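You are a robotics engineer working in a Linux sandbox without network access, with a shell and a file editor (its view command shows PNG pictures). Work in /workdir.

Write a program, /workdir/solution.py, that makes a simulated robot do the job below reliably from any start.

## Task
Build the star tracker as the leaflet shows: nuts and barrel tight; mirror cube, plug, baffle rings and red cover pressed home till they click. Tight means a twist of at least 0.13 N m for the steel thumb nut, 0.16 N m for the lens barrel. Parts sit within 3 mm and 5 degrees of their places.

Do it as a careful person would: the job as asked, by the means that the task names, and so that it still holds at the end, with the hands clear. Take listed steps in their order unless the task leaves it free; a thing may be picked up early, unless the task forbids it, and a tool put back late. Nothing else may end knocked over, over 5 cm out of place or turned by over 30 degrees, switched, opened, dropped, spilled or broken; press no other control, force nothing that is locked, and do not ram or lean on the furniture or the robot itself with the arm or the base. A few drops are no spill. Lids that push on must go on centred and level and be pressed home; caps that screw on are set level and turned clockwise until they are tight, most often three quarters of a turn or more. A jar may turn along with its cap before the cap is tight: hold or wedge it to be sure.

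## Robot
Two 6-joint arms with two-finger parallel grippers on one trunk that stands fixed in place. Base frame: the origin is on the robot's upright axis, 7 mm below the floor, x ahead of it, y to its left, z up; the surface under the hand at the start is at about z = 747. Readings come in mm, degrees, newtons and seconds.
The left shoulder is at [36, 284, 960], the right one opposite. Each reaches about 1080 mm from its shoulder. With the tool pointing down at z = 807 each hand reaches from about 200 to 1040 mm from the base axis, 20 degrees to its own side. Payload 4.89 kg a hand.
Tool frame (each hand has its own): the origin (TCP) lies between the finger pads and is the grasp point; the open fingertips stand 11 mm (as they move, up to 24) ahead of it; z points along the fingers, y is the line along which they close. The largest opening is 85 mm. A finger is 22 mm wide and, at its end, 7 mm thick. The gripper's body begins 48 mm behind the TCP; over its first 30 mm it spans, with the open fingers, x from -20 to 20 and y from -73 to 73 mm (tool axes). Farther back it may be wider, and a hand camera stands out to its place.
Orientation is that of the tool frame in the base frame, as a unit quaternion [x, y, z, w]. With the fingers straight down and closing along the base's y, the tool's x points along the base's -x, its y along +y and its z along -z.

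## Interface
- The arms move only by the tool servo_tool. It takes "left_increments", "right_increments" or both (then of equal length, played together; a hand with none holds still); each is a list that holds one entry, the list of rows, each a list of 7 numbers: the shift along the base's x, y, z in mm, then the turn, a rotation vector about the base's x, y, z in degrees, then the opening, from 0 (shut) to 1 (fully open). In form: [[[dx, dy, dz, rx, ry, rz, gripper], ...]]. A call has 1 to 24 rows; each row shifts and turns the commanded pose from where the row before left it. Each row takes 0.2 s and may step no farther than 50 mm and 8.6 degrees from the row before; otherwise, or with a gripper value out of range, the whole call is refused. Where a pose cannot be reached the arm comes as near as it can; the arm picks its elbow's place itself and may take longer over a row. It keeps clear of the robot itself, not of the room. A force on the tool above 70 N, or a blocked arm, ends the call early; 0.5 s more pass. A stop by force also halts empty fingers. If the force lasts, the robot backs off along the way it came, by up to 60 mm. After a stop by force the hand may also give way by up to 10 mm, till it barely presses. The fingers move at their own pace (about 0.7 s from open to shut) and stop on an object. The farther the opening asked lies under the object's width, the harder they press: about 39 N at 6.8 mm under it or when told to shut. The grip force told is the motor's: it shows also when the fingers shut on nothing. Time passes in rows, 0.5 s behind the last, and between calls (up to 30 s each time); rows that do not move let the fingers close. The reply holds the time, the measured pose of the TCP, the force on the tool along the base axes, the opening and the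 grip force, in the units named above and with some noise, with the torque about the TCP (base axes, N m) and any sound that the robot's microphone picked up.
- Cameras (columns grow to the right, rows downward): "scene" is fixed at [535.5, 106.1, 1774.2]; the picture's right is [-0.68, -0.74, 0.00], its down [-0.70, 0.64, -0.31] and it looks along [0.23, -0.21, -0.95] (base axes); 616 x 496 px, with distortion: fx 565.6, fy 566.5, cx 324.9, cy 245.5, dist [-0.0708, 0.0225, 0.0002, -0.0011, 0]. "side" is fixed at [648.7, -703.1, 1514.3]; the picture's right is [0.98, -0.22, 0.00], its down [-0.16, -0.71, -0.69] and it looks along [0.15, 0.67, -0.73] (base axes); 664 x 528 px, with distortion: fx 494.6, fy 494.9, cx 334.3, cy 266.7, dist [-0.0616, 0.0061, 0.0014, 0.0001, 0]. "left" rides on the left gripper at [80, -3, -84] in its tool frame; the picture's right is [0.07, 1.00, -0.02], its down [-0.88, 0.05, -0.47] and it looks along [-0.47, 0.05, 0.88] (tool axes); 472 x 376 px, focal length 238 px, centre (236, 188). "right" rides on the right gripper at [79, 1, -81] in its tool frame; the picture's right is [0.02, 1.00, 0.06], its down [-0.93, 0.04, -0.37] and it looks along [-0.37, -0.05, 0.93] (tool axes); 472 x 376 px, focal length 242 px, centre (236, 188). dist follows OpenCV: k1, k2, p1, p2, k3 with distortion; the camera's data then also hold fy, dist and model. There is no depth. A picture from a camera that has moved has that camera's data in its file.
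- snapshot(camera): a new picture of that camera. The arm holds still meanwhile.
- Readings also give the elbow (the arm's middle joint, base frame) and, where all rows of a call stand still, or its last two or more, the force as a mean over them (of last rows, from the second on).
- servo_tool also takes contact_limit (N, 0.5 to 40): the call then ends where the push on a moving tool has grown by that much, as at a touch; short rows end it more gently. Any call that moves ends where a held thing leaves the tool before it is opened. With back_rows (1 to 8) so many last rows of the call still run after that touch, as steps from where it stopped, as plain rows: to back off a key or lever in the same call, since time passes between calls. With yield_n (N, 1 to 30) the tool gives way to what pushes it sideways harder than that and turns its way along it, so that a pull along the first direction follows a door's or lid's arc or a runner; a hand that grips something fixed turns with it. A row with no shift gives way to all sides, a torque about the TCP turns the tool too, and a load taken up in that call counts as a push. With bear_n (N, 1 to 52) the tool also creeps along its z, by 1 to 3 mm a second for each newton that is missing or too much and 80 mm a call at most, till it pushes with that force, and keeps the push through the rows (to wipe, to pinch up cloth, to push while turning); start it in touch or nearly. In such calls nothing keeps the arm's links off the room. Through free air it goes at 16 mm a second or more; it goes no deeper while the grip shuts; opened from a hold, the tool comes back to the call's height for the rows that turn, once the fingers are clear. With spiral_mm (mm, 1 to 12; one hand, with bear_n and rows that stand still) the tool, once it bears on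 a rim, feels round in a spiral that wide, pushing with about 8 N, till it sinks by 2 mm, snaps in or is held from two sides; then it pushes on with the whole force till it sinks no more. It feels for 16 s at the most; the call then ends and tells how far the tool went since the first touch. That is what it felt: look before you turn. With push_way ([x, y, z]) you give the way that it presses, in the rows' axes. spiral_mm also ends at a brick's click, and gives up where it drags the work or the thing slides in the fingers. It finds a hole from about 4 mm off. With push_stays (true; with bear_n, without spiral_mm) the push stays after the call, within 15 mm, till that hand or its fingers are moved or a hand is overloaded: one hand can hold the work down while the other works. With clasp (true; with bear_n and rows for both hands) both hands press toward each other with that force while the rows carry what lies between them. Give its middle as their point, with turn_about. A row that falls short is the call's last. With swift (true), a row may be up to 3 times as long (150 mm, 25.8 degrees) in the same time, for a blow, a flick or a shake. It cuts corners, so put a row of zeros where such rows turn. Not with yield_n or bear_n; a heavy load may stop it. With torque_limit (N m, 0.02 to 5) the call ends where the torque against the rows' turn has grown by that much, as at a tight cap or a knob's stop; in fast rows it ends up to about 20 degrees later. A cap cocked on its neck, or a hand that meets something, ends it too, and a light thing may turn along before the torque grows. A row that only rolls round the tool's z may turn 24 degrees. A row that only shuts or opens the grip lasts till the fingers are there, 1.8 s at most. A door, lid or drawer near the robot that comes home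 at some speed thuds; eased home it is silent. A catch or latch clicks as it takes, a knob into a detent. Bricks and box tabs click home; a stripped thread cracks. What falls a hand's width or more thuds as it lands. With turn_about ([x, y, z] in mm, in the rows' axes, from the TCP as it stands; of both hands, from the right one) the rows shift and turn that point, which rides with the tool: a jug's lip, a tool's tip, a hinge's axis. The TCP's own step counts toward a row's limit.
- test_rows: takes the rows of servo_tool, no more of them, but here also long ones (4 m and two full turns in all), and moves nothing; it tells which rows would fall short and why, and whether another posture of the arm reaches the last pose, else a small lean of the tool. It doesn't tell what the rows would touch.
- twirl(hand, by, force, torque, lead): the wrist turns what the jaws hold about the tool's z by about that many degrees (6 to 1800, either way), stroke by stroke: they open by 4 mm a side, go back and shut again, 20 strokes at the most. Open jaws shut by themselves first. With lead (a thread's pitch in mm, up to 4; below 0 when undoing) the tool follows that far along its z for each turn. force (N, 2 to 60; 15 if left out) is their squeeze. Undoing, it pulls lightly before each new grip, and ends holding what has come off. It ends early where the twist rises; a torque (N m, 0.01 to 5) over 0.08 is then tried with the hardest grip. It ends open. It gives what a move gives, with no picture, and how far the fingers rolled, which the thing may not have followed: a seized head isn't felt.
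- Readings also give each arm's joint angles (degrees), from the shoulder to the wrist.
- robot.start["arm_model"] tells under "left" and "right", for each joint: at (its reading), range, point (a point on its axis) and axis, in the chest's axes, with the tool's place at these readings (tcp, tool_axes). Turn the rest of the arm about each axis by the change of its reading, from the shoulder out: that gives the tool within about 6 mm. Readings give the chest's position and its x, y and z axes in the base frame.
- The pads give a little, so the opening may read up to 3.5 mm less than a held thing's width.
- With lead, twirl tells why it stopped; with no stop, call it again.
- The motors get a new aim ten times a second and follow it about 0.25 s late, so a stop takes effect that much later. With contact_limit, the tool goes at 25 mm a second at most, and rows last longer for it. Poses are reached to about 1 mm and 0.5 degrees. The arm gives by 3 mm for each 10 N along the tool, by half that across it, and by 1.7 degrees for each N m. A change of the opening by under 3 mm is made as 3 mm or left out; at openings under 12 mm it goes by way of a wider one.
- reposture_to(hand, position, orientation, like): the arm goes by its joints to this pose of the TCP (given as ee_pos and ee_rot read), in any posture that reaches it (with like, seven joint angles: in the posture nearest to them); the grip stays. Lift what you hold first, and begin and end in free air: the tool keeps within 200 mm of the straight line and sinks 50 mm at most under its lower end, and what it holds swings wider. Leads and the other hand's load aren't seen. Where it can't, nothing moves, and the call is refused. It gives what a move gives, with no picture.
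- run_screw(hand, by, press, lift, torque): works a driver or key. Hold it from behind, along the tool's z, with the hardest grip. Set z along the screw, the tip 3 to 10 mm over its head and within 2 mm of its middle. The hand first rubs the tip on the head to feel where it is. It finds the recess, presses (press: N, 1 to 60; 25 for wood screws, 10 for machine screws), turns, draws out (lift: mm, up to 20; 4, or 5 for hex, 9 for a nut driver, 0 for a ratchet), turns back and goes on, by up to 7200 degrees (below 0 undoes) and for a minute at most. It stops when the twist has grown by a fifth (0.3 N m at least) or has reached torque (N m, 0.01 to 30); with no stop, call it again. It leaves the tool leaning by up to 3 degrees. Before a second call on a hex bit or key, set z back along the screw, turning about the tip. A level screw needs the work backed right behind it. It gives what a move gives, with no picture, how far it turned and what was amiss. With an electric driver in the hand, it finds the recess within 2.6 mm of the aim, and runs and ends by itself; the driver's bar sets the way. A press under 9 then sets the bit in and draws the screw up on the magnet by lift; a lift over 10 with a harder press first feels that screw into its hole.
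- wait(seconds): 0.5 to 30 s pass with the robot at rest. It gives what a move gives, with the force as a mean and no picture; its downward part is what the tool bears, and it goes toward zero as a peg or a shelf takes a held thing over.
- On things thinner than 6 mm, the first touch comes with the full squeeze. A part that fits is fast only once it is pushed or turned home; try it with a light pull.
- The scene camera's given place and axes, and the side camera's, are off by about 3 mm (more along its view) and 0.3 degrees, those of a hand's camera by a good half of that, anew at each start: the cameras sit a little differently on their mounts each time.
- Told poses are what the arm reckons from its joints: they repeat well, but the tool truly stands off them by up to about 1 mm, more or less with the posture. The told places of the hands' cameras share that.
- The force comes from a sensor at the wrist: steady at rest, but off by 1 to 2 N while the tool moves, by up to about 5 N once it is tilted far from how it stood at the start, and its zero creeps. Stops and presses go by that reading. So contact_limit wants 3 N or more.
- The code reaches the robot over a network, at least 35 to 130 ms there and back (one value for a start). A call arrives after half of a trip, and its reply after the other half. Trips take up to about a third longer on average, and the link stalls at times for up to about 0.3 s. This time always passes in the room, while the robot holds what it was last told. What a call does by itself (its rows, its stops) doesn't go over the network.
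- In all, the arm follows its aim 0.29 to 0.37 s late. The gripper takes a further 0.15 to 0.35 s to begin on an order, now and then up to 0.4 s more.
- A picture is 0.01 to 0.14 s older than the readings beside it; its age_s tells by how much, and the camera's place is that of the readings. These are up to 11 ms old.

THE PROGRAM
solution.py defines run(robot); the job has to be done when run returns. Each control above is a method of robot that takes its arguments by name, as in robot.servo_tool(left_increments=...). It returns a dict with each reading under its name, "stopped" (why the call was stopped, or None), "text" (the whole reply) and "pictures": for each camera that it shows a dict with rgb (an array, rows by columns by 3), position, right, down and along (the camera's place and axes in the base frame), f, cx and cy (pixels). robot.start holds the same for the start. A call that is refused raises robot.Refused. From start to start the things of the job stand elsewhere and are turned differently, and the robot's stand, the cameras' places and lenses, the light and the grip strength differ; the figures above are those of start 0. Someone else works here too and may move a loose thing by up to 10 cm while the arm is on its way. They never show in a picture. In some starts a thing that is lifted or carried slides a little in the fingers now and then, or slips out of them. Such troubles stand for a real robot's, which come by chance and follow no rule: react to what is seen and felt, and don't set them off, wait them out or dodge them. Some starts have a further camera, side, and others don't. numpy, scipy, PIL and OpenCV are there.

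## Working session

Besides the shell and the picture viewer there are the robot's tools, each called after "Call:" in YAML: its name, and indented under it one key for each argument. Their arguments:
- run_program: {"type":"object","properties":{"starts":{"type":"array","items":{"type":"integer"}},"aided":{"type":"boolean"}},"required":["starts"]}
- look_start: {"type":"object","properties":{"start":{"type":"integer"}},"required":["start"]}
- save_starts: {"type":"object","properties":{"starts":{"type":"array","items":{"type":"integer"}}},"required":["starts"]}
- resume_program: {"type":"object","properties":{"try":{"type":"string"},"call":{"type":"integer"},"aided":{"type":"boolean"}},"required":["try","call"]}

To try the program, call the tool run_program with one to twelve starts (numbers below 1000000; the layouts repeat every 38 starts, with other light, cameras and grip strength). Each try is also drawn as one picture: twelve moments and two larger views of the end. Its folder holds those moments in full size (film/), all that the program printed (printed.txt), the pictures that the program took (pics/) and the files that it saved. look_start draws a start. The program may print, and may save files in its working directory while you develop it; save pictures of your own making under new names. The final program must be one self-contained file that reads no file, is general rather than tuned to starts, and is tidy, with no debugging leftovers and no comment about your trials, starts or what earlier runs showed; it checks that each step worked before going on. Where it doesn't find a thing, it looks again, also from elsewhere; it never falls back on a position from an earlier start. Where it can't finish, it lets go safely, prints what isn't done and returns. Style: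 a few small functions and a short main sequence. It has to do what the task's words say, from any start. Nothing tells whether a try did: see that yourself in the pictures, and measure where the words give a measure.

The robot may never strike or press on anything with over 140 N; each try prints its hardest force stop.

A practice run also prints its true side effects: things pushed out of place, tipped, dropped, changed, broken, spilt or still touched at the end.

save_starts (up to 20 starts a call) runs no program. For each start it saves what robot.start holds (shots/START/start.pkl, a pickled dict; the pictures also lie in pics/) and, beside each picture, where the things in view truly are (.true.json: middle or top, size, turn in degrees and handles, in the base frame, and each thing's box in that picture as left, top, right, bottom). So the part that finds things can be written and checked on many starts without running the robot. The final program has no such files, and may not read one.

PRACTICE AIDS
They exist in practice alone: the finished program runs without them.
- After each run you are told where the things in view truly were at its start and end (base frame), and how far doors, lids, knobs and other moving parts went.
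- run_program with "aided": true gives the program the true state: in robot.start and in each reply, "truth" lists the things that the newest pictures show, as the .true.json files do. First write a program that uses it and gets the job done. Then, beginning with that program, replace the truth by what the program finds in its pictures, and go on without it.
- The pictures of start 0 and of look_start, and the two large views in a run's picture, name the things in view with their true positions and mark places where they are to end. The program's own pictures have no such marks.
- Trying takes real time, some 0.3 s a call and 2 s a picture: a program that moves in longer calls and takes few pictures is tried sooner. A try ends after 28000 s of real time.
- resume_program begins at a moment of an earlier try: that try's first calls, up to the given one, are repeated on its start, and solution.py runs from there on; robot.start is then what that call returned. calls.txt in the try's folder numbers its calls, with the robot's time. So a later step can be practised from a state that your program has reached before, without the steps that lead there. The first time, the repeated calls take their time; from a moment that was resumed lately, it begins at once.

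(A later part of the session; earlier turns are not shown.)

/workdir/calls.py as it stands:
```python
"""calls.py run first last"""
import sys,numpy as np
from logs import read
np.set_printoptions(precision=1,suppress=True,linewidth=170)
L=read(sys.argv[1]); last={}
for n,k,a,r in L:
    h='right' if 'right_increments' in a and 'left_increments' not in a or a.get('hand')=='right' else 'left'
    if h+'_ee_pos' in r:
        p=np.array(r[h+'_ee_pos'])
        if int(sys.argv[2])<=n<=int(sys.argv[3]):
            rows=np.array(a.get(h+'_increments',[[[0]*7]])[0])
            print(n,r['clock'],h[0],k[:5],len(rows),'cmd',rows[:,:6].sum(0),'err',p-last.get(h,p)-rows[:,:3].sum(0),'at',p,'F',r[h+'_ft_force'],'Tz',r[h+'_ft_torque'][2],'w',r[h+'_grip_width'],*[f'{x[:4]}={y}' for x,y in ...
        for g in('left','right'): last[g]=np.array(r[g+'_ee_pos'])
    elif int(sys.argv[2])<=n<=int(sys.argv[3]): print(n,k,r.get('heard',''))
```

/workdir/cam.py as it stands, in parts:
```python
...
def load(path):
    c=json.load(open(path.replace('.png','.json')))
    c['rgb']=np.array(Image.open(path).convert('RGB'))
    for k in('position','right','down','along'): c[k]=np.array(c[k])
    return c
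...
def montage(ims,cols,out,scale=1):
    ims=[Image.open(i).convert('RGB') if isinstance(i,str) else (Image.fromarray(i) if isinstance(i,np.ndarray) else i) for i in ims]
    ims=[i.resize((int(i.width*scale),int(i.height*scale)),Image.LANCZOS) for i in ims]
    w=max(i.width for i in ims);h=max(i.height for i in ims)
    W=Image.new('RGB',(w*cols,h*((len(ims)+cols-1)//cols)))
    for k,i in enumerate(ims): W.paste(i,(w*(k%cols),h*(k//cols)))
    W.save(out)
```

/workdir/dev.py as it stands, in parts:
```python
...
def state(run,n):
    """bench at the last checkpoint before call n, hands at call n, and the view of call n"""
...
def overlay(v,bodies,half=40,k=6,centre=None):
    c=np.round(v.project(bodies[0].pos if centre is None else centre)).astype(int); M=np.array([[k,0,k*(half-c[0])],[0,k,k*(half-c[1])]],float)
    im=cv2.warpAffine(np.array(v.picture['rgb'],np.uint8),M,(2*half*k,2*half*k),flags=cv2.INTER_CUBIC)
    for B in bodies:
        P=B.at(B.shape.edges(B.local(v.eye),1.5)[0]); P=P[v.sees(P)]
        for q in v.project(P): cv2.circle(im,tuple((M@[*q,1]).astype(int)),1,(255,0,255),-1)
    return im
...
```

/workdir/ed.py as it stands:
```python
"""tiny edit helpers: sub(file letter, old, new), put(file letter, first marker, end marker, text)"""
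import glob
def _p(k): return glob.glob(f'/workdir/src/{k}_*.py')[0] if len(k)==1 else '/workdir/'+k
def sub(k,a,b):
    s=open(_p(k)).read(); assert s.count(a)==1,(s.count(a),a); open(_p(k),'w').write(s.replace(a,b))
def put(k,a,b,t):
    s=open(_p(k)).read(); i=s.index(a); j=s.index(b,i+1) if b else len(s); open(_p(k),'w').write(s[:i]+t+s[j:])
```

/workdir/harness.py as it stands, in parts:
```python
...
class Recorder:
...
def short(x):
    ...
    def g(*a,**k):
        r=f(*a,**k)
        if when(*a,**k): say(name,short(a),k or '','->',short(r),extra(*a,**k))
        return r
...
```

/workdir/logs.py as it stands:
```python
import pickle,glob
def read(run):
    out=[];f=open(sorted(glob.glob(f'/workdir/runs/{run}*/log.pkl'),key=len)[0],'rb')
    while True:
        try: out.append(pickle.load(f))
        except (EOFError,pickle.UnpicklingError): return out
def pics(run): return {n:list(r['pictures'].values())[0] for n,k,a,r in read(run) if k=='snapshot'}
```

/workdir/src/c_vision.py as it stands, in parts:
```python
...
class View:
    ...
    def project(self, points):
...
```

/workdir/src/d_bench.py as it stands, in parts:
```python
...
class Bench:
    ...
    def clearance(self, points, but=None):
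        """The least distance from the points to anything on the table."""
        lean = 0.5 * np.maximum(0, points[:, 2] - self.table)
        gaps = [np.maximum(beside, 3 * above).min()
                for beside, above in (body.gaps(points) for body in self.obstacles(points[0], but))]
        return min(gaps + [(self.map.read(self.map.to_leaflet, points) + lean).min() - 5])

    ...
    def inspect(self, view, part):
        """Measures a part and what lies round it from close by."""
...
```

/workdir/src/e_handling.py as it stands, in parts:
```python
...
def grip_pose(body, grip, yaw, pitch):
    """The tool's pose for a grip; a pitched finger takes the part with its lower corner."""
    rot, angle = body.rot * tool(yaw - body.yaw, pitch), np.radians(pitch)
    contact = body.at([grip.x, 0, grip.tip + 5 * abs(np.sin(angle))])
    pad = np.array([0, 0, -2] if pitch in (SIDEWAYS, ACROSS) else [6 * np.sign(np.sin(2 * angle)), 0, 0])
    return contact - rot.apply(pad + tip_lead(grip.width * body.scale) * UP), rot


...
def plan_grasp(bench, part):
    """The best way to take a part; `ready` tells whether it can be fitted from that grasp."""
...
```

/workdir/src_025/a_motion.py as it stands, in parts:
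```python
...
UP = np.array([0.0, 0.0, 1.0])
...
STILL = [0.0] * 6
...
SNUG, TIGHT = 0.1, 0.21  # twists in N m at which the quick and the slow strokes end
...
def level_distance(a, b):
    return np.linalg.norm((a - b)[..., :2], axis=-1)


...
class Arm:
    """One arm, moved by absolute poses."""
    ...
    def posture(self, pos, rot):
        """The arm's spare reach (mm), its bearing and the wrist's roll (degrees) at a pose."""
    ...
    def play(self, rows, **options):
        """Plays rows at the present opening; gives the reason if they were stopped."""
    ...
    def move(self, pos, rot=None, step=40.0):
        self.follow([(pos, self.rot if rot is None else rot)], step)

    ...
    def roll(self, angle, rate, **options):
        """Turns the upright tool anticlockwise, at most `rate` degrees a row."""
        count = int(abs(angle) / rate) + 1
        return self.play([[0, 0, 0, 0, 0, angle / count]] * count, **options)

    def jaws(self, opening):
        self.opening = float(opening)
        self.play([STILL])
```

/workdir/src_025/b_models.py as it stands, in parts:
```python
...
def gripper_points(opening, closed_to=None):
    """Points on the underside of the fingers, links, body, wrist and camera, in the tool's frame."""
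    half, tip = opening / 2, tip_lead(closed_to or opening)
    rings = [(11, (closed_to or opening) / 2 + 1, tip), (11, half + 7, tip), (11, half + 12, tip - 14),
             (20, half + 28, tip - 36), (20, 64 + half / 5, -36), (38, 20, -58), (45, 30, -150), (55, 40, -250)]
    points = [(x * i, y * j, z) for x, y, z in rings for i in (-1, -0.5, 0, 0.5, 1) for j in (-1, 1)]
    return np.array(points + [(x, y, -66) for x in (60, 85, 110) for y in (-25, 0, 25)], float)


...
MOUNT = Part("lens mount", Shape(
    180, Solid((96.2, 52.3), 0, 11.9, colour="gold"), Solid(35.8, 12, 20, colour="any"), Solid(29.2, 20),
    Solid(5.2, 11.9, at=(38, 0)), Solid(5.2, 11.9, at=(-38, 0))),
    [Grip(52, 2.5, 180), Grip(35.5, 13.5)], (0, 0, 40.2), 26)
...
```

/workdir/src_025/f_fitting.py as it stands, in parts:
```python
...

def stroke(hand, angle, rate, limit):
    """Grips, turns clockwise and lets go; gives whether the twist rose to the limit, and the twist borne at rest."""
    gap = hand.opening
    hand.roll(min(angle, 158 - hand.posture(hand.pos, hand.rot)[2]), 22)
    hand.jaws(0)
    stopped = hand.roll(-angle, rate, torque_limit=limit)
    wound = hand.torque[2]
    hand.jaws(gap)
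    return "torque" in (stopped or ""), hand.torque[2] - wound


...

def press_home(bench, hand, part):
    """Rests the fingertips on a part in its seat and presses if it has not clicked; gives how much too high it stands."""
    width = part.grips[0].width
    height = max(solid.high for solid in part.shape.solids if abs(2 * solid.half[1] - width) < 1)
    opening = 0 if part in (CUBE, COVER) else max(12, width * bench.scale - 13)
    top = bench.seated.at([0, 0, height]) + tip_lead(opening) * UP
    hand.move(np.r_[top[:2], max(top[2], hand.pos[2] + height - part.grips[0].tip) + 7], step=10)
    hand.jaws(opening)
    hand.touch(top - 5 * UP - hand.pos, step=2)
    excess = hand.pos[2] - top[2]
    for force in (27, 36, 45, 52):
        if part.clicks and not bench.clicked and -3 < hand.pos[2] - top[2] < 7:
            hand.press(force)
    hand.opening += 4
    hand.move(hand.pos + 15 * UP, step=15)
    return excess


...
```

```bash
cd /workdir && cat > t34.py <<'EOF'
import sys,numpy as np
from logs import read
L=read(sys.argv[1])
for n,k,a,r in L:
    if int(sys.argv[2])<=n<=int(sys.argv[3]) and 'left_increments' in a:
        rows=np.array(a['left_increments'][0]); print(n,r['clock'],'rz',rows[:,5].sum().round(),'J6',r['left_joint angles'][-1],r['left_ee_pos'],'F',r['left_ft_force'],'T',r['left_ft_torque'],'w',r['left_grip_width'],r['left_gripper_force'],a.get('torque_limit',''),(r['stopped'] or '')[:17])
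EOF
python3 t34.py 026_start139 183 210; python3 t34.py 026_start139 121 144
```

```text
183 423.9 rz 315.0 J6 157.8 [705.1, 7.7, 832.6] F [0.6, -0.1, -0.4] T [0.01, 0.08, 0.01] w 24.4 0.1  
184 425.2 rz 0.0 J6 157.8 [705.1, 7.8, 832.7] F [1.1, 0.4, -0.2] T [-0.01, 0.11, 0.02] w 16.7 46.2  
185 429.1 rz -315.0 J6 -157.2 [705.1, 8.1, 832.1] F [0.3, 0.2, 0.0] T [-0.01, 0.05, -0.03] w 16.7 45.1 0.1 
186 430.3 rz 0.0 J6 -157.2 [705.1, 8.0, 832.2] F [0.6, 0.0, -0.2] T [0.02, 0.08, -0.01] w 25.3 0.1  
187 434.0 rz 315.0 J6 157.8 [704.9, 8.1, 832.5] F [1.0, -0.1, -0.3] T [-0.01, 0.13, -0.01] w 25.3 0.0  
188 435.3 rz 0.0 J6 157.8 [705.0, 8.1, 832.6] F [1.0, 0.3, -0.3] T [-0.01, 0.11, 0.0] w 16.7 45.9  
189 437.4 rz -315.0 J6 39.5 [705.4, 7.9, 832.4] F [0.7, 0.2, -0.3] T [-0.1, 0.11, -0.06] w 16.5 45.8 0.1 stopped in row 8 
190 438.7 rz 0.0 J6 40.2 [705.4, 7.9, 832.4] F [0.8, 0.2, -0.1] T [-0.03, 0.11, 0.0] w 25.3 0.1  
191 440.0 rz 50.0 J6 90.3 [705.4, 7.9, 832.4] F [0.7, 0.2, -0.4] T [-0.01, 0.09, 0.0] w 25.3 0.1  
192 441.3 rz 0.0 J6 90.3 [705.2, 7.9, 832.5] F [-1.1, 0.9, 1.0] T [0.05, 0.22, 0.02] w 16.7 45.8  
193 447.3 rz -50.0 J6 40.5 [705.3, 8.0, 832.4] F [0.2, 0.2, 0.1] T [0.01, 0.03, 0.16] w 16.5 45.5 0.21 
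194 448.6 rz 0.0 J6 40.3 [705.3, 7.9, 832.4] F [0.4, 0.0, -0.1] T [0.0, 0.06, 0.0] w 25.3 0.1  
195 449.7 rz 30.0 J6 70.3 [705.3, 8.0, 832.4] F [0.6, 0.4, -0.1] T [-0.04, 0.08, -0.02] w 25.3 0.0  
196 451.1 rz 0.0 J6 70.3 [705.2, 8.0, 832.5] F [0.4, 0.7, 0.2] T [0.02, 0.21, -0.02] w 16.7 46.3  
197 454.1 rz -30.0 J6 55.0 [705.3, 8.0, 832.4] F [1.1, 0.0, -0.2] T [0.09, 0.12, -0.14] w 16.5 45.6 0.21 stopped in row 9 
198 455.3 rz 0.0 J6 55.2 [705.2, 8.0, 832.4] F [0.4, -0.2, -0.1] T [0.03, 0.06, -0.02] w 25.3 0.1  
199 456.4 rz 30.0 J6 85.5 [705.2, 8.0, 832.5] F [0.4, 0.2, -0.1] T [-0.04, 0.05, -0.01] w 25.3 0.1  
200 457.9 rz 0.0 J6 85.6 [705.2, 8.0, 832.5] F [1.7, -0.3, -0.3] T [-0.04, 0.08, 0.05] w 16.5 46.6  
201 461.0 rz -30.0 J6 76.0 [705.2, 8.1, 832.5] F [0.9, 0.1, -0.1] T [-0.03, 0.12, -0.11] w 16.5 45.5 0.21 stopped in row 7 
202 462.2 rz 0.0 J6 76.0 [705.2, 8.1, 832.5] F [0.6, -0.2, -0.3] T [0.04, 0.06, 0.01] w 25.3 0.0  
203 463.3 rz 30.0 J6 106.3 [705.2, 8.1, 832.5] F [0.3, 0.3, -0.3] T [-0.04, 0.04, 0.0] w 25.3 0.0  
204 464.6 rz 0.0 J6 106.3 [705.1, 8.1, 832.5] F [0.7, 0.2, 0.1] T [0.02, 0.26, -0.01] w 16.5 45.5  
205 468.1 rz -30.0 J6 95.1 [705.2, 8.2, 832.5] F [0.9, 1.0, 0.0] T [-0.14, 0.14, -0.12] w 16.5 45.6 0.21 stopped in row 7 
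206 469.4 rz 0.0 J6 95.6 [705.2, 8.2, 832.5] F [0.8, 0.4, 0.0] T [-0.06, 0.11, -0.01] w 25.3 0.0  
207 470.5 rz 30.0 J6 125.7 [705.2, 8.2, 832.5] F [0.5, 0.2, -0.1] T [-0.04, 0.05, 0.0] w 25.3 0.1  
208 471.9 rz 0.0 J6 125.8 [705.1, 8.2, 832.6] F [-1.0, 0.6, 0.6] T [0.02, -0.06, 0.05] w 16.5 46.1  
209 473.3 rz -30.0 J6 121.9 [705.1, 8.2, 832.6] F [1.7, -0.1, 0.0] T [-0.05, 0.07, -0.08] w 16.5 45.5 0.15 stopped in row 3 
210 474.5 rz 0.0 J6 121.9 [705.1, 8.2, 832.6] F [0.8, -0.1, 0.0] T [0.01, 0.11, -0.02] w 25.3 0.1  
121 303.0 rz 315.0 J6 157.6 [776.3, 6.4, 833.5] F [0.2, -0.3, 0.1] T [0.06, 0.02, -0.01] w 25.3 0.0  
122 304.4 rz 0.0 J6 157.7 [776.2, 6.5, 833.7] F [0.3, -0.2, 0.2] T [0.03, 0.07, 0.0] w 16.5 46.2  
123 306.5 rz -315.0 J6 40.1 [776.0, 6.6, 833.5] F [0.6, 0.0, 0.7] T [0.01, 0.12, -0.08] w 16.5 45.3 0.1 stopped in row 8 
124 307.8 rz 0.0 J6 40.8 [776.0, 6.6, 833.5] F [0.7, 0.3, 0.2] T [-0.04, 0.09, 0.01] w 25.3 0.0  
125 309.0 rz 50.0 J6 91.1 [776.0, 6.6, 833.5] F [0.2, 0.3, 0.0] T [-0.05, 0.03, 0.01] w 25.3 0.1  
126 310.5 rz 0.0 J6 91.1 [776.0, 6.6, 833.5] F [0.9, 0.0, 0.1] T [-0.04, -0.08, 0.02] w 16.5 46.0  
127 317.0 rz -50.0 J6 47.8 [776.1, 6.7, 833.5] F [0.5, 0.6, 0.5] T [-0.03, 0.06, -0.12] w 16.5 45.5 0.21 stopped in row 16
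128 318.2 rz 0.0 J6 48.3 [776.1, 6.7, 833.5] F [0.2, 0.5, 0.1] T [-0.06, 0.01, 0.01] w 25.3 0.1  
129 319.3 rz 30.0 J6 78.5 [776.1, 6.7, 833.5] F [0.4, 0.5, -0.3] T [-0.08, 0.05, 0.0] w 25.3 0.0  
130 320.8 rz 0.0 J6 78.4 [776.1, 6.7, 833.5] F [-0.2, 0.9, 0.5] T [-0.09, -0.02, 0.01] w 16.5 46.2  
131 324.0 rz -30.0 J6 66.1 [776.2, 6.7, 833.5] F [0.1, 0.3, 0.6] T [0.01, -0.01, -0.13] w 16.5 45.1 0.21 stopped in row 8 
132 325.5 rz 0.0 J6 66.6 [776.2, 6.7, 833.5] F [0.1, -0.1, 0.1] T [0.03, 0.0, 0.01] w 25.3 0.1  
133 326.6 rz 30.0 J6 96.6 [776.2, 6.7, 833.5] F [0.9, 0.3, -0.1] T [-0.03, 0.11, 0.02] w 25.3 0.1  
134 327.9 rz 0.0 J6 96.7 [776.1, 6.7, 833.5] F [1.2, 0.6, -0.2] T [-0.13, 0.0, 0.1] w 16.5 45.9  
135 330.1 rz -30.0 J6 90.0 [776.1, 6.8, 833.5] F [0.7, 0.7, 0.6] T [-0.01, 0.08, -0.11] w 16.5 45.8 0.21 stopped in row 5 
136 331.4 rz 0.0 J6 90.3 [776.1, 6.8, 833.5] F [0.4, 0.6, 0.0] T [-0.07, 0.05, 0.0] w 25.3 0.1  
137 332.4 rz 30.0 J6 120.3 [776.1, 6.8, 833.5] F [0.7, 0.3, -0.1] T [-0.03, 0.09, 0.0] w 25.3 0.0  
138 333.7 rz 0.0 J6 120.3 [776.1, 6.7, 833.6] F [0.5, 0.2, 0.1] T [-0.05, 0.04, 0.01] w 16.5 46.0  
139 336.6 rz -30.0 J6 110.4 [776.1, 6.8, 833.6] F [-0.3, 0.6, 0.4] T [-0.06, -0.01, -0.09] w 16.5 45.3 0.21 stopped in row 6 
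140 337.8 rz 0.0 J6 110.5 [776.1, 6.8, 833.5] F [0.2, 0.1, -0.5] T [-0.01, 0.02, 0.01] w 25.3 0.0  
141 338.9 rz 30.0 J6 141.0 [776.1, 6.8, 833.6] F [0.8, 0.6, 0.1] T [-0.07, 0.1, 0.0] w 25.3 0.0  
142 340.2 rz 0.0 J6 140.8 [776.0, 6.7, 833.6] F [0.6, 0.9, 0.0] T [-0.09, 0.0, 0.05] w 16.5 46.1  
143 341.2 rz -30.0 J6 139.3 [776.0, 6.7, 833.6] F [0.8, 0.6, -0.1] T [-0.11, 0.08, -0.11] w 16.5 46.1 0.15 stopped in row 3 
144 342.3 rz 0.0 J6 139.8 [776.0, 6.7, 833.6] F [0.6, 0.3, -0.3] T [-0.01, 0.08, 0.01] w 25.3 0.1  
```

```bash
cd /workdir && grep -h HEARD runs/*/out.txt | sed 's/.*HEARD//' | sort | uniq -c; python3 - <<'EOF'
import json
t=json.load(open('/workdir/shots/0/pics/000_scene.true.json')); print(t.keys()); print([x for x in t['things'] if 'nut' in x['name']][0])
EOF
```

```text
      2  pop
      1  pop, snap
    517  snap
      2  snap, pop
      1  snap, snap
      4  thud
      2  thud, thud
      1  thud, thud, thud, thud
dict_keys(['time_s', 'things'])
{'name': 'steel thumb nut', 'centre': [743.0, 111.0, 760.0], 'size': [17.0, 17.0, 18.0], 'yaw': -76.0, 'tilt': 0, 'foot_top_z': [751.0, 769.0], 'box': [238, 338, 248, 348]}
```

```bash
cd /workdir && cat src/a_motion.py > solution.py && cat >> solution.py <<'EOF'

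def run(robot):
    import pickle
    first=pickle.load(open('/workdir/runs/026_start139/log.pkl','rb'))[3]
    class R:
        start={**first,**robot.start}; Refused=robot.Refused; servo_tool=robot.servo_tool
    h=Arm(R,'left'); h.opening=25
    def yaw():
        t=robot.snapshot(camera='left')['truth']; t=t['things'] if isinstance(t,dict) else t
        return [(x['yaw'],x['centre'][2]) for x in t if 'nut' in x['name'] and abs(x['centre'][0]-h.pos[0])<9],[x['yaw'] for x in t if 'housing' in x['name']]
    print(yaw())
    for A in (3,6,9,12,15,18,22,26,30,30,40,60,90):
        h.roll(A,22); h.jaws(0); T=[h.torque[2]]
        h.roll(-A,2); T.append(h.torque[2])
        for _ in range(3): h.play([STILL]*2); T.append(h.torque[2])
        h.jaws(25); print(A,np.array(T),h.reply.get('heard'),yaw())
EOF
```

```text
(no output)
```

Call:
resume_program:
  try: "026_start139"
  call: 210
  aided: true

```text
start 139: the program ran to its end; ended at 613 s after 107 calls; force stops 0; side effects: none; picture: runs/027_start139/film.png
truly, at the start (base frame, mm): tracker housing middle [721.0, 66.0, 781.0], turned -75.0 degrees; detector board middle [856.0, 271.0, 760.0], turned -49.0 degrees; lens mount middle [841.0, 364.0, 763.0], turned -47.0 degrees; purple lens cell middle [767.0, 276.0, 761.0], turned 123.0 degrees; green lens cell middle [802.0, 219.0, 761.0], turned -29.0 degrees; blue lens cell middle [761.0, 430.0, 761.0], turned 96.0 degrees; red lens cell middle [751.0, 341.0, 761.0], turned -115.0 degrees; steel thumb nut middle [705.0, 327.0, 763.0], turned 103.0 degrees; steel thumb nut middle [681.0, 286.0, 763.0], turned 44.0 degrees; lens barrel middle [753.0, -112.0, 783.0], turned 101.0 degrees; smallest baffle ring middle [874.0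, -326.0, 764.0], turned 134.0 degrees; small baffle ring middle [753.0, -207.0, 764.0], turned 131.0 degrees; large baffle ring middle [749.0, -287.0, 764.0], turned 155.0 degrees; largest baffle ring middle [860.0, -249.0, 764.0], turned -34.0 degrees; baffle cover middle [875.0, -145.0, 761.0], turned -130.0 degrees; mirror cube middle [688.0, 208.0, 762.0], turned -170.0 degrees
truly, at the end (base frame, mm): tracker housing middle [741.0, 10.0, 781.0], turned 176.0 degrees; detector board middle [741.0, 10.0, 789.0], turned -3.0 degrees; lens mount middle [741.0, 9.0, 796.0], turned -4.0 degrees; purple lens cell middle [767.0, 276.0, 761.0], turned 123.0 degrees; green lens cell middle [802.0, 219.0, 761.0], turned -29.0 degrees; blue lens cell middle [761.0, 430.0, 761.0], turned 96.0 degrees; red lens cell middle [751.0, 341.0, 761.0], turned -115.0 degrees; steel thumb nut middle [776.0, 7.0, 807.0], turned 103.0 degrees; steel thumb nut middle [706.0, 12.0, 807.0], turned 26.0 degrees; lens barrel middle [753.0, -112.0, 783.0], turned 101.0 degrees; smallest baffle ring middle [874.0, -326.0, 764.0], turned 134.0 degrees; small baffle ring middle [753.0, -207.0, 764.0], turned 131.0 degrees; large baffle ring middle [749.0, -287.0, 764.0], turned 155.0 degrees; largest baffle ring middle [860.0, -249.0, 764.0], turned -34.0 degrees; baffle cover middle [875.0, -145.0, 761.0], turned -130.0 degrees; mirror cube middle [688.0, 208.0, 762.0], turned -170.0 degrees
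([(43.0, 807.0)], [179.0])
3 [0.04 0.16 0.09 0.07 0.04] None ([(43.0, 807.0)], [179.0])
6 [-0.02  0.15  0.09  0.05  0.05] None ([(42.0, 807.0)], [179.0])
9 [-0.07  0.18  0.08  0.05  0.04] None ([(41.0, 807.0)], [179.0])
12 [0.02 0.18 0.09 0.06 0.04] None ([(41.0, 807.0)], [179.0])
15 [-0.04  0.14  0.09  0.04  0.02] None ([(40.0, 807.0)], [179.0])
18 [0.   0.17 0.07 0.06 0.04] None ([(39.0, 807.0)], [179.0])
22 [0.02 0.16 0.05 0.04 0.03] None ([(38.0, 807.0)], [179.0])
26 [-0.01  0.17  0.08  0.07  0.04] None ([(37.0, 807.0)], [179.0])
30 [0.   0.17 0.08 0.05 0.06] None ([(36.0, 807.0)], [179.0])
30 [0.   0.14 0.07 0.06 0.08] None ([(35.0, 807.0)], [179.0])
40 [0.05 0.16 0.08 0.06 0.03] None ([(34.0, 807.0)], [179.0])
60 [-0.02  0.18  0.11  0.1   0.08] None ([(31.0, 807.0)], [178.0])
90 [-0.08  0.09  0.04 -0.01 -0.03] None ([(26.0, 807.0)], [176.0])
```

Call:
resume_program:
  try: "026_start139"
  call: 190
  aided: true

```text
start 139: the program ran to its end; ended at 576 s after 107 calls; force stops 0; side effects: none; picture: runs/028_start139/film.png
truly, at the start (base frame, mm): tracker housing middle [721.0, 66.0, 781.0], turned -75.0 degrees; detector board middle [856.0, 271.0, 760.0], turned -49.0 degrees; lens mount middle [841.0, 364.0, 763.0], turned -47.0 degrees; purple lens cell middle [767.0, 276.0, 761.0], turned 123.0 degrees; green lens cell middle [802.0, 219.0, 761.0], turned -29.0 degrees; blue lens cell middle [761.0, 430.0, 761.0], turned 96.0 degrees; red lens cell middle [751.0, 341.0, 761.0], turned -115.0 degrees; steel thumb nut middle [705.0, 327.0, 763.0], turned 103.0 degrees; steel thumb nut middle [681.0, 286.0, 763.0], turned 44.0 degrees; lens barrel middle [753.0, -112.0, 783.0], turned 101.0 degrees; smallest baffle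 ring middle [874.0, -326.0, 764.0], turned 134.0 degrees; small baffle ring middle [753.0, -207.0, 764.0], turned 131.0 degrees; large baffle ring middle [749.0, -287.0, 764.0], turned 155.0 degrees; largest baffle ring middle [860.0, -249.0, 764.0], turned -34.0 degrees; baffle cover middle [875.0, -145.0, 761.0], turned -130.0 degrees; mirror cube middle [688.0, 208.0, 762.0], turned -170.0 degrees
truly, at the end (base frame, mm): tracker housing middle [740.0, 7.0, 781.0], turned 179.0 degrees; detector board middle [740.0, 7.0, 789.0], turned -1.0 degrees; lens mount middle [740.0, 7.0, 796.0], turned -1.0 degrees; purple lens cell middle [767.0, 276.0, 761.0], turned 123.0 degrees; green lens cell middle [802.0, 219.0, 761.0], turned -29.0 degrees; blue lens cell middle [761.0, 430.0, 761.0], turned 96.0 degrees; red lens cell middle [751.0, 341.0, 761.0], turned -115.0 degrees; steel thumb nut middle [775.0, 7.0, 807.0], turned 106.0 degrees; steel thumb nut middle [705.0, 8.0, 807.0], turned 35.0 degrees; lens barrel middle [753.0, -112.0, 783.0], turned 101.0 degrees; smallest baffle ring middle [874.0, -326.0, 764.0], turned 134.0 degrees; small baffle ring middle [753.0, -207.0, 764.0], turned 131.0 degrees; large baffle ring middle [749.0, -287.0, 764.0], turned 155.0 degrees; largest baffle ring middle [860.0, -249.0, 764.0], turned -34.0 degrees; baffle cover middle [875.0, -145.0, 761.0], turned -130.0 degrees; mirror cube middle [688.0, 208.0, 762.0], turned -170.0 degrees
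([(68.0, 807.0)], [179.0])
3 [ 0.    0.08  0.03  0.01 -0.02] None ([(65.0, 807.0)], [179.0])
6 [-0.01  0.07  0.04  0.01  0.03] None ([(59.0, 807.0)], [179.0])
9 [0.04 0.16 0.04 0.05 0.02] None ([(50.0, 807.0)], [179.0])
12 [0.   0.15 0.05 0.05 0.01] None ([(49.0, 807.0)], [179.0])
15 [0.01 0.13 0.03 0.   0.01] None ([(48.0, 807.0)], [179.0])
18 [0.   0.14 0.08 0.03 0.02] None ([(47.0, 807.0)], [179.0])
22 [-0.01  0.14  0.07  0.05  0.04] None ([(46.0, 807.0)], [179.0])
26 [-0.01  0.19  0.1   0.04  0.05] None ([(45.0, 807.0)], [179.0])
30 [0.01 0.15 0.07 0.07 0.06] None ([(44.0, 807.0)], [179.0])
30 [0.   0.15 0.07 0.06 0.05] None ([(42.0, 807.0)], [179.0])
40 [0.05 0.17 0.1  0.05 0.05] None ([(41.0, 807.0)], [179.0])
60 [0.01 0.17 0.09 0.07 0.03] None ([(38.0, 807.0)], [179.0])
90 [-0.01  0.14  0.04  0.05  0.06] None ([(35.0, 807.0)], [179.0])
```

```bash
cd /workdir && cat > e1.py <<'EOF'
from ed import *
put('f','def stroke(','def press_home','''def stroke(hand, angle, rate, **options):
    """Grips, turns clockwise and lets go; gives whether the twist rose to its limit, and the twist borne at rest."""
    gap = hand.opening
    hand.roll(min(angle, 158 - hand.posture(hand.pos, hand.rot)[2]), 22)
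    hand.jaws(0)
    stopped = hand.roll(-angle, rate, **options)
    wound = hand.torque[2]
    hand.jaws(gap)
    return "torque" in (stopped or ""), wound - hand.torque[2]


def screw_down(bench, hand, part):
    """Runs a part down its thread quickly, then tightens it slowly; tells whether it ends tight."""
    grip = part.grips[0]
    hand.jaws(grip.width * bench.scale + 8)
    hand.move(*grip_pose(bench.seated, grip, hand.yaw, 0), step=8)
    if not any(stroke(hand, 315, 20, torque_limit=SNUG)[0] for _ in range(14)):
        return False
    stroke(hand, 50, 3, torque_limit=TIGHT)
    firm = any(stroke(hand, 30, 2, torque_limit=limit)[0] for limit in (TIGHT, part.twist + 0.02))
    # A stopped stroke swings back a little, so short plain ones come last.
    return any(stroke(hand, 5, 2)[1] > part.twist + 0.015 for _ in range(4)) or firm


''')
EOF
PYTHONPATH=. python3 e1.py; for r in 026_start141 024_start125 024_start135 023_start120; do grep -B5 -A3 "met something beside the lens mount" runs/$r/out.txt | cut -c1-170; echo; done
```

```text
[71 166s] press_home  l[763.7 -13.4 825.3]w15.5 detector board  -> -0.81 
[71 166s] ===== lens mount 16:59:11 cpu 36
[71 166s] plan_grasp  lens mount  -> left c5.3 [947.2 247.2 769.3] [ 0.   0.  84.4] o12 True 
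[73 170s] spot  lens mount  [947.2 247.2 745.7] 15  -> 0.83 [947.4 246.9 745.7]/84.3 
[73 170s] plan_grasp  lens mount  -> left c6.6 [947.4 246.9 769.3] [ 0.   0.  84.3] o12 True 
Trying again: the fingers met something beside the lens mount
[87 194s] examine  lens mount [947.4 246.9 745.7]  -> 0.77 [947.2 246.8 745.7]/84.5 
[87 194s] plan_grasp  lens mount  -> left c15.2 [947.2 246.8 781.3] [  0.   0. -15.] o12 False 
[89 219s] spot  lens mount  [947.2 246.8 745.7] 15  -> 0.87 [947.3 246.8 745.7]/84.5 

[71 190s] best check_load [766.6 -14.4 823.6]/-180.0 d [ 0.  -0.1  0.4] [ 0.2 -0.6  0.1] sup 0.82
[71 190s] best check_load [766.6 -14.4 823.3]/-180.0/L1 d [ 0.  -0.1  0.1] [ 0.1 -1.1  0.1] sup 0.64
[74 193s] line_up  l[764.1 -12.2 825.8]w48.5 [-0. -0. -1.]  -> [764.1 -12.5 798.8] 
[76 198s] press l[764.6 -12.9 798.8]w48.5 8  ->  [-2.5  0.9  7.8] [0.19, -0.14, -0.02]
[82 206s] press_home  l[765.3 -12.9 828.9]w39.5 lens mount  -> 4.88 
Trying again: the fingers met something beside the lens mount
[98 238s] examine  lens mount [764.8 -12.9 779.7]  -> 0.71 [763.8 -13.1 774.9]/-1.5 
[98 238s] plan_grasp  lens mount  -> left c13.0 [763.7 -13.1 798.5] [-0.  -0.3 -1.5] o12 False 
[103 280s] seize  lens mount [763.8 -13.1 774.9]/-1.5 left c13.0 [763.7 -13.1 798.5] [-0.  -0.3 -1.5] o12 False  -> l[764.2 -12.8 797.8]w48.5 

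[62 149s] press_home  l[765.6  50.9 815.7]w15.8 detector board  -> -0.91 
[62 149s] ===== lens mount 15:45:16 cpu 32
[62 149s] plan_grasp  lens mount  -> left c4.9 [812.9 509.4 759.1] [  0.   0. -64.] o6 True 
[64 153s] spot  lens mount  [812.9 509.4 735.7] 15  -> 0.84 [812.4 510.  735.7]/114.9 
[64 153s] plan_grasp  lens mount  -> left c4.4 [812.4 510.  759.1] [  0.    0.  -65.1] o6 True 
Trying again: the fingers met something beside the lens mount
[79 180s] examine  lens mount [812.4 510.  735.7]  -> 0.80 [812.7 509.7 735.7]/114.9 
[79 180s] plan_grasp  lens mount  -> left c14.7 [812.7 509.7 771.5] [ 0.  0. 15.] o12 False 
[81 207s] spot  lens mount  [812.7 509.7 735.7] 15  -> 0.84 [812.3 509.5 735.7]/114.9 

[62 158s] press_home  l[762.3 -23.1 833.9]w16.3 detector board  -> -0.29 
[62 158s] ===== lens mount 15:18:23 cpu 32
[62 158s] plan_grasp  lens mount  -> left c3.4 [948.  333.1 774.9] [  0.   0. -96.] o12 True 
[64 162s] spot  lens mount  [948.  333.1 751.5] 15  -> 0.89 [947.6 333.8 751.5]/84.7 
[64 162s] plan_grasp  lens mount  -> left c3.3 [947.6 333.8 774.9] [  0.    0.  -95.3] o12 True 
Trying again: the fingers met something beside the lens mount
[79 191s] examine  lens mount [947.6 333.8 751.5]  -> 0.77 [947.6 333.9 751.5]/84.7 
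[79 191s] plan_grasp  lens mount  -> left c14.7 [947.6 333.9 787.5] [0. 0. 0.] o12 False 
[81 220s] spot  lens mount  [947.6 333.9 751.5] 15  -> 0.87 [947.3 333.9 751.5]/84.7 
```

```bash
cd /workdir && python3 calls.py 026_start141 74 76; python3 calls.py 024_start135 67 67;  python3 calls.py 023_start120 67 67; cat > t35.py <<'EOF'
exec(open('dev.py').read())
ims=[]
for run,n in (('026_start141',73),('024_start135',64),('023_start120',64)):
    b,h,v=state(run,n); b.inspect(v,MOUNT); g=plan_grasp(b,MOUNT)
    T=[t for t in b.trays if level_distance(t.pos,g.pos)<200]
    pts=g.pos+g.rot.apply(gripper_points(g.opening,g.width)); print(short(g),b.clearance(pts,MOUNT.name),b.table)
    im=overlay(v,[b.bodies[MOUNT.name]]+T+[B for k,B in b.bodies.items() if 'cell' in k],half=90,k=3)
    c=np.round(v.project(b.bodies[MOUNT.name].pos))
    for q in v.project(pts[:20]+8*UP): cv2.circle(im,tuple((3*(q-c+90)).astype(int)),2,(0,255,255),-1)
    ims.append(im)
montage(ims,3,'v/b.png',1)
EOF
python3 t35.py
```

```text
74 172.2 l servo 1 cmd [-0.   0.3 -5.8  0.2 -0.3  0.5] err [ 0.1 -0.1 -0.6] at [947.5 246.8 805.5] F [0.2, 0.0, 0.8] Tz 0.01 w 61.1  
75 173.1 l servo 1 cmd [ -0.1   0.1 -11.4  -0.2   0.4  -0.1] err [ 0.   0.5 -0.4] at [947.4 247.4 793.7] F [0.0, 0.1, 0.1] Tz 0.02 w 61.1  
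76 175.2 l servo 7 cmd [ -0.   -0.5 -24.4  -0.    0.   -0. ] err [ 0.4 -0.6  2.3] at [947.8 246.3 771.6] F [0.2, 0.2, 4.4] Tz 0.01 w 61.1 cont=5  
67 158.4 l servo 7 cmd [ -0.1  -0.5 -24.5   0.   -0.    0. ] err [ 0.6 -0.   3.4] at [813.  510.  762.5] F [-0.2, 0.1, -0.1] Tz 0.0 w 55.1 cont=5 stopped in row 7 (left hand): the force on the tool changed  
67 167.6 l servo 7 cmd [ -1.1   0.6 -25.8  -0.   -0.   -0. ] err [-0.5  0.4  3.8] at [947.1 334.2 778.7] F [0.4, 0.2, 1.9] Tz 0.01 w 62.5 cont=5 stopped in row 7 (left hand): the force on the tool changed  
left c6.6 [947.4 246.9 769.3] [ 0.   0.  84.3] o12 True 1.265875729235276 741.4268907563026
left c4.4 [812.4 510.  759.1] [  0.    0.  -65.1] o6 True 3.1671428571430127 731.3697478991597
left c3.3 [947.6 333.8 774.9] [  0.    0.  -95.3] o12 True 2.3657142857143394 747.1840336134453
```

View /workdir/v/b.png

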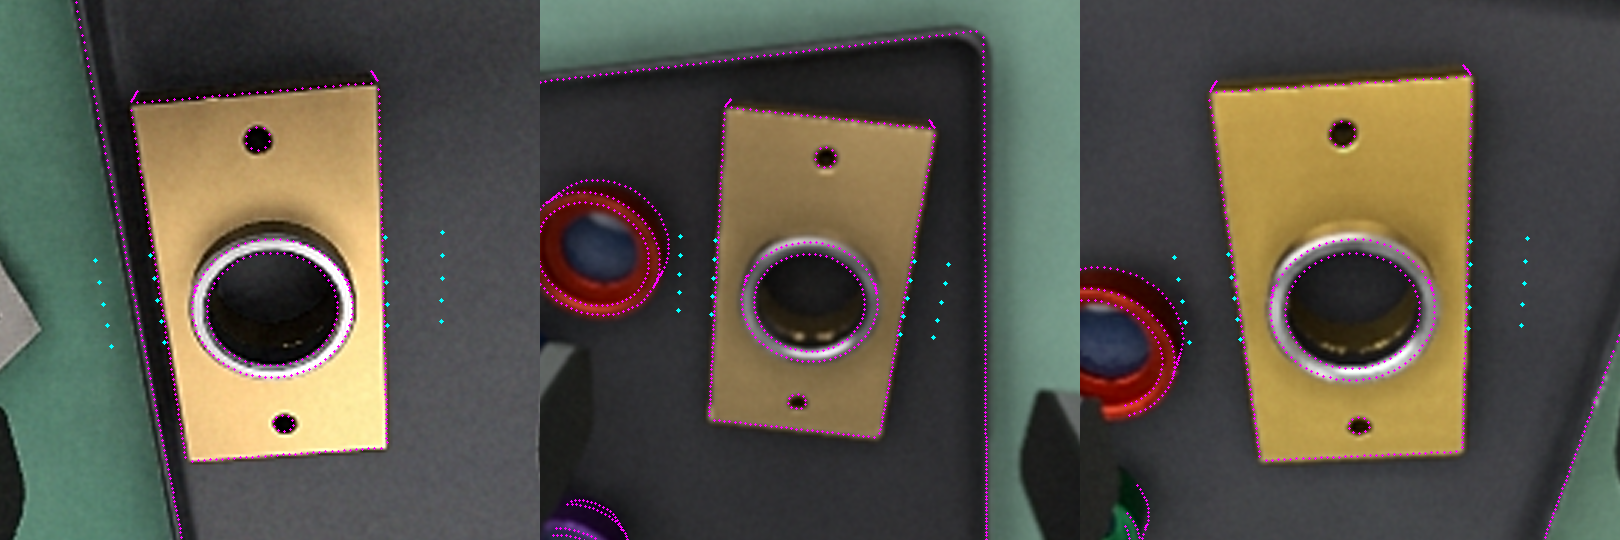

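```bash
cd /workdir && cat > e1.py <<'EOF'
from ed import *
sub('b','''    rings = [(11, (closed_to or opening) / 2 + 1, tip), (11, half + 7, tip), (11, half + 12, tip - 14),
             (20, half + 28, tip - 36), (20, 64 + half / 5, -36), (38, 20, -58), (45, 30, -150), (55, 40, -250)]''',
'''    rings = [(11, (closed_to or opening) / 2 + 1, tip), (11, half + 2, tip), (11, half + 7, tip),
             (11, half + 10, tip - 7), (11, half + 12, tip - 14), (20, half + 28, tip - 36),
             (20, 64 + half / 5, -36), (38, 20, -58), (45, 30, -150), (55, 40, -250)]''')
sub('f','max(12, width * bench.scale - 13)','max(12, width * bench.scale - (8 if part is MOUNT else 13))')
EOF
PYTHONPATH=. python3 e1.py; cat > clicks.py <<'EOF'
import sys,glob,re,numpy as np
from logs import read
for d in sorted(sum((glob.glob(f'runs/{p}*') for p in sys.argv[1:]),[])):
    marks=[(int(m[1]),m[2]) for m in re.finditer(r'\[(\d+) \d+s\] ===== ([a-z_ ]+) \d',open(d+'/out.txt').read())]
    out=[]
    for n,k,a,r in read(d[5:]):
        if r.get('heard'):
            part=[p for m,p in marks if m<n][-1]; h='left' if 'left_increments' in a else 'right'
            F=r.get(h+'_ft_force',[0,0,0])
            out.append(f"{part.split()[0][:8]}:{'g' if r.get(h+'_gripper_force',0)>10 and r[h+'_grip_width']>5 else 'TIP'}{a.get('bear_n','-')}{'S' if 'spiral_mm' in a else ''}"+(f"/{np.hypot(*F[:2]):.0f}" if part!='plug' else '')+('' if r['heard']=='snap' else '!'+r['heard']))
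    print(d[-3:],*out)
EOF
python3 clicks.py 026; grep -h -A1 "] dip" runs/026_start1{38,39,48}/out.txt | grep -B3 -A3 xxxx; awk '/===== .*(ring|cover)/{p=1} p&&/dip|line_up|=====/' runs/026_start139/out.txt runs/026_start148/out.txt | cut -c1-120 | uniq | grep -A4 "=====" | awk '/=====/{if(c>1)print b; b="";c=0} {b=b"\n"$0} /dip/{c++}'
```

```text
138 plug:g25 mirror:g27/6 smallest:g36/5 small:g36/3 large:g27/0 largest:g36/4 red:g18/5
139 plug:g25 mirror:g20S/1 smallest:g27/1 small:g36/1 large:g36/2 largest:g18/2 red:g18/3
140 plug:g25 mirror:g27/4 smallest:g27/1 small:g36/3 large:g27/1 largest:g27/1 red:g27/2
141 plug:g16 mirror:g27/1 smallest:g-/1 small:g36/2 large:g27/1 largest:g36/0 red:g18/2
142 plug:g25 mirror:g27/4 smallest:g36/4 small:g27/2 large:g45/1 largest:g36/2 red:g27/1
143 plug:g25 mirror:g27/5 smallest:g36/1 small:g36/2 large:g27/2 largest:g27/1 red:g27/1
144 plug:g25 mirror:g27/5 smallest:g36/2 small:g36/2 large:g27/1 largest:g36/1 red:g27/2
145 plug:g25 mirror:g18/3 smallest:g36/1 small:g18/4 large:g36/2 largest:g36/2 red:g27/1
146 plug:g25 mirror:g18/1 smallest:g36/4 small:g27/3 large:g36/3 largest:g27/2 red:g27/2
147 plug:g33 mirror:g27/5 smallest:g36/2 small:g18/2 large:g36/2 largest:g18/1 red:g18/2
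148 plug:g33 mirror:g27/5 smallest:g27/1 small:g27/1 large:g18/1 largest:g36/4 red:g18/1
149 plug:g25 mirror:g27/5 smallest:g36/4 small:g27/2 large:g36/3 largest:g36/0 red:g45/1

[461 904s] ===== large baffle ring 17:11:30 cpu 58
[473 924s] line_up  r[740.8   6.6 919.1]w49.3 [-0. -0. -1.]  -> [739.9   6.2 910.6] 
[475 927s] dip r[739.9   6.3 915. ]w49.3 912.00  -> [ 0.5  0.8 -0. ] 
[478 932s] dip r[739.5   5.5 912.8]w49.3 912.00  -> [-0.6  0.8  0. ] 

[508 979s] ===== red cover 17:13:03 cpu 62
[520 998s] line_up  r[739.3   6.7 947.2]w51.9 [-0. -0. -1.]  -> [739.8   6.5 938.1] 
[522 1002s] dip r[739.8   6.6 943.1]w51.9 939.54  -> [-1.  -0.1  0. ] 
[525 1006s] dip r[740.2   6.1 940.1]w51.9 939.54  -> [ 1.  -0.2  0. ] 

[415 862s] ===== small baffle ring 17:10:29 cpu 48
[427 883s] line_up  r[760.1 -26.1 906. ]w45.6 [-0. -0. -1.]  -> [760.2 -26.4 896.8] 
[429 886s] dip r[759.8 -26.3 901.1]w45.6 898.19  -> [ 0.9  0.5 -0. ] 
[432 891s] dip r[760.  -26.4 900.9]w45.6 898.19  -> [ 0.4 -0.9  0. ] 
[435 895s] dip r[759.6 -26.6 898.6]w45.6 898.19  -> [-1.  0.  0.] 
```

```bash
cd /workdir && awk '/===== smallest/{p=1} /===== small b/{p=0} p&&/dip|press|HEARD|line_up/' runs/026_start141/out.txt | cut -c1-150; n=$(awk '/===== smallest/{p=1} p&&/HEARD/{print substr($1,2); exit}' runs/026_start141/out.txt); python3 calls.py 026_start141 $((n-3)) $((n+3)); grep -B12 "did not go in" runs/026_start147/out.txt | cut -c1-170
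```

```text
[466 936s] line_up  r[762.8 -10.7 881.6]w41.6 [-0. -0. -1.]  -> [763.6 -10.8 872.9] 
[467 938s] HEARD snap
[468 939s] press r[763.2 -10.8 872.6]w41.6 8  ->  [ 0.  -1.3  8.4] [-0.12, 0.03, -0.03]
[468 939s] dip r[763.2 -10.8 872.6]w41.6 874.33  -> [-0.6 -0.8  0. ] 
[474 948s] press_home  r[763.7 -10.7 900.3]w32.3 smallest baffle ring  -> -0.86 
464 934.1 r servo 2 cmd [  1.5   1.1 -11.9  -0.1  -0.1  -2. ] err [-0.2  0.3 -0.4] at [763.4 -10.5 890.1] F [0.0, -0.1, 0.2] Tz -0.01 w 41.6  
465 935.0 r servo 1 cmd [ 0.2 -0.3 -4.6  0.3 -0.1 -0.2] err [ 0.6 -0.2  0.7] at [764.2 -11.  886.2] F [0.0, -0.4, 0.1] Tz -0.01 w 41.6  
466 935.9 r servo 1 cmd [-0.6  0.2 -4.7 -0.1  0.   0.2] err [-0.8  0.1  0.1] at [762.8 -10.7 881.6] F [-0.2, -0.1, 0.1] Tz -0.01 w 41.6  
467 937.5 r servo 4 cmd [  0.    0.  -11.3  -0.    0.   -0. ] err [ 0.8 -0.3  2.7] at [763.6 -11.  873. ] F [0.9, 0.2, -6.7] Tz -0.02 w 41.6 cont=4.0 stopped in row 4 (right hand): the force on the tool changed snap
468 939.4 r servo 6 cmd [0. 0. 0. 0. 0. 0.] err [-0.4  0.2 -0.4] at [763.2 -10.8 872.6] F [0.0, -1.3, 8.4] Tz -0.03 w 41.6 bear=8  
469 940.2 r servo 1 cmd [0.3 0.1 3.6 0.  0.  0. ] err [-0.4 -0.1 -3.5] at [763.1 -10.8 872.7] F [2.1, -0.3, 3.3] Tz -0.02 w 41.6  
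470 941.5 r servo 1 cmd [0. 0. 0. 0. 0. 0.] err [-0.9  0.2 -2.1] at [762.2 -10.6 870.6] F [0.1, -0.2, 0.2] Tz -0.02 w 50.5  
[231 481s] press l[746.1  -2.1 777.2]w15.6 33 [ 0. -1.  0.] [-0.3 -0.   0.3]  ->  [-0.3 30.6  3. ] [0.33, 0.04, 0.05]
[237 492s] ===== mirror cube 17:04:18 cpu 39
[237 492s] plan_grasp  mirror cube  -> left c2.3 [820.9 357.9 771.9] [ 0.   0.  -1.3] o12 True 
[239 496s] spot  mirror cube  [820.9 357.9 738.6] 15  -> 0.93 [820.8 358.  738.6]/87.1 
[239 496s] plan_grasp  mirror cube  -> left c1.8 [820.8 358.  771.9] [ 0.   0.  -2.9] o12 True 
[243 502s] seize  mirror cube [820.8 358.  738.6]/87.1 left c1.8 [820.8 358.  771.9] [ 0.   0.  -2.9] o12 True  -> l[820.8 358.  771.6]w17.5 
[246 508s] best check_load [836.  -38.1 794.8]/89.5/L1 d [-0.   0.  -1.1] [ 0.   0.5 -0. ] sup 0.97
[246 508s] best check_load [836.  -38.1 794.7]/89.5/L1 d [-0.   0.  -1.3] [ 0.   0.8 -0. ] sup 0.97
[249 511s] line_up  l[835.4 -41.3 807.1]w17.5 [-0. -0. -1.]  -> [835.4 -41.9 796.6] 
[251 514s] press l[835.4 -41.7 805.1]w17.5 8  ->  [-2.2  1.4  8.6] [-0.03, 0.04, 0.01]
[251 514s] dip l[835.4 -41.7 805.1]w17.5 798.07  -> [ 0.5 -0.9  0. ] 
[252 524s] press l[833.1 -42.9 800.6]w17.5 20 [-0. -0. -1.] {'spiral_mm': 3} ->  [ 0.6 -1.2  1.2] [0.13, 0.0, 0.02]
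Trying again: the mirror cube did not go in
```

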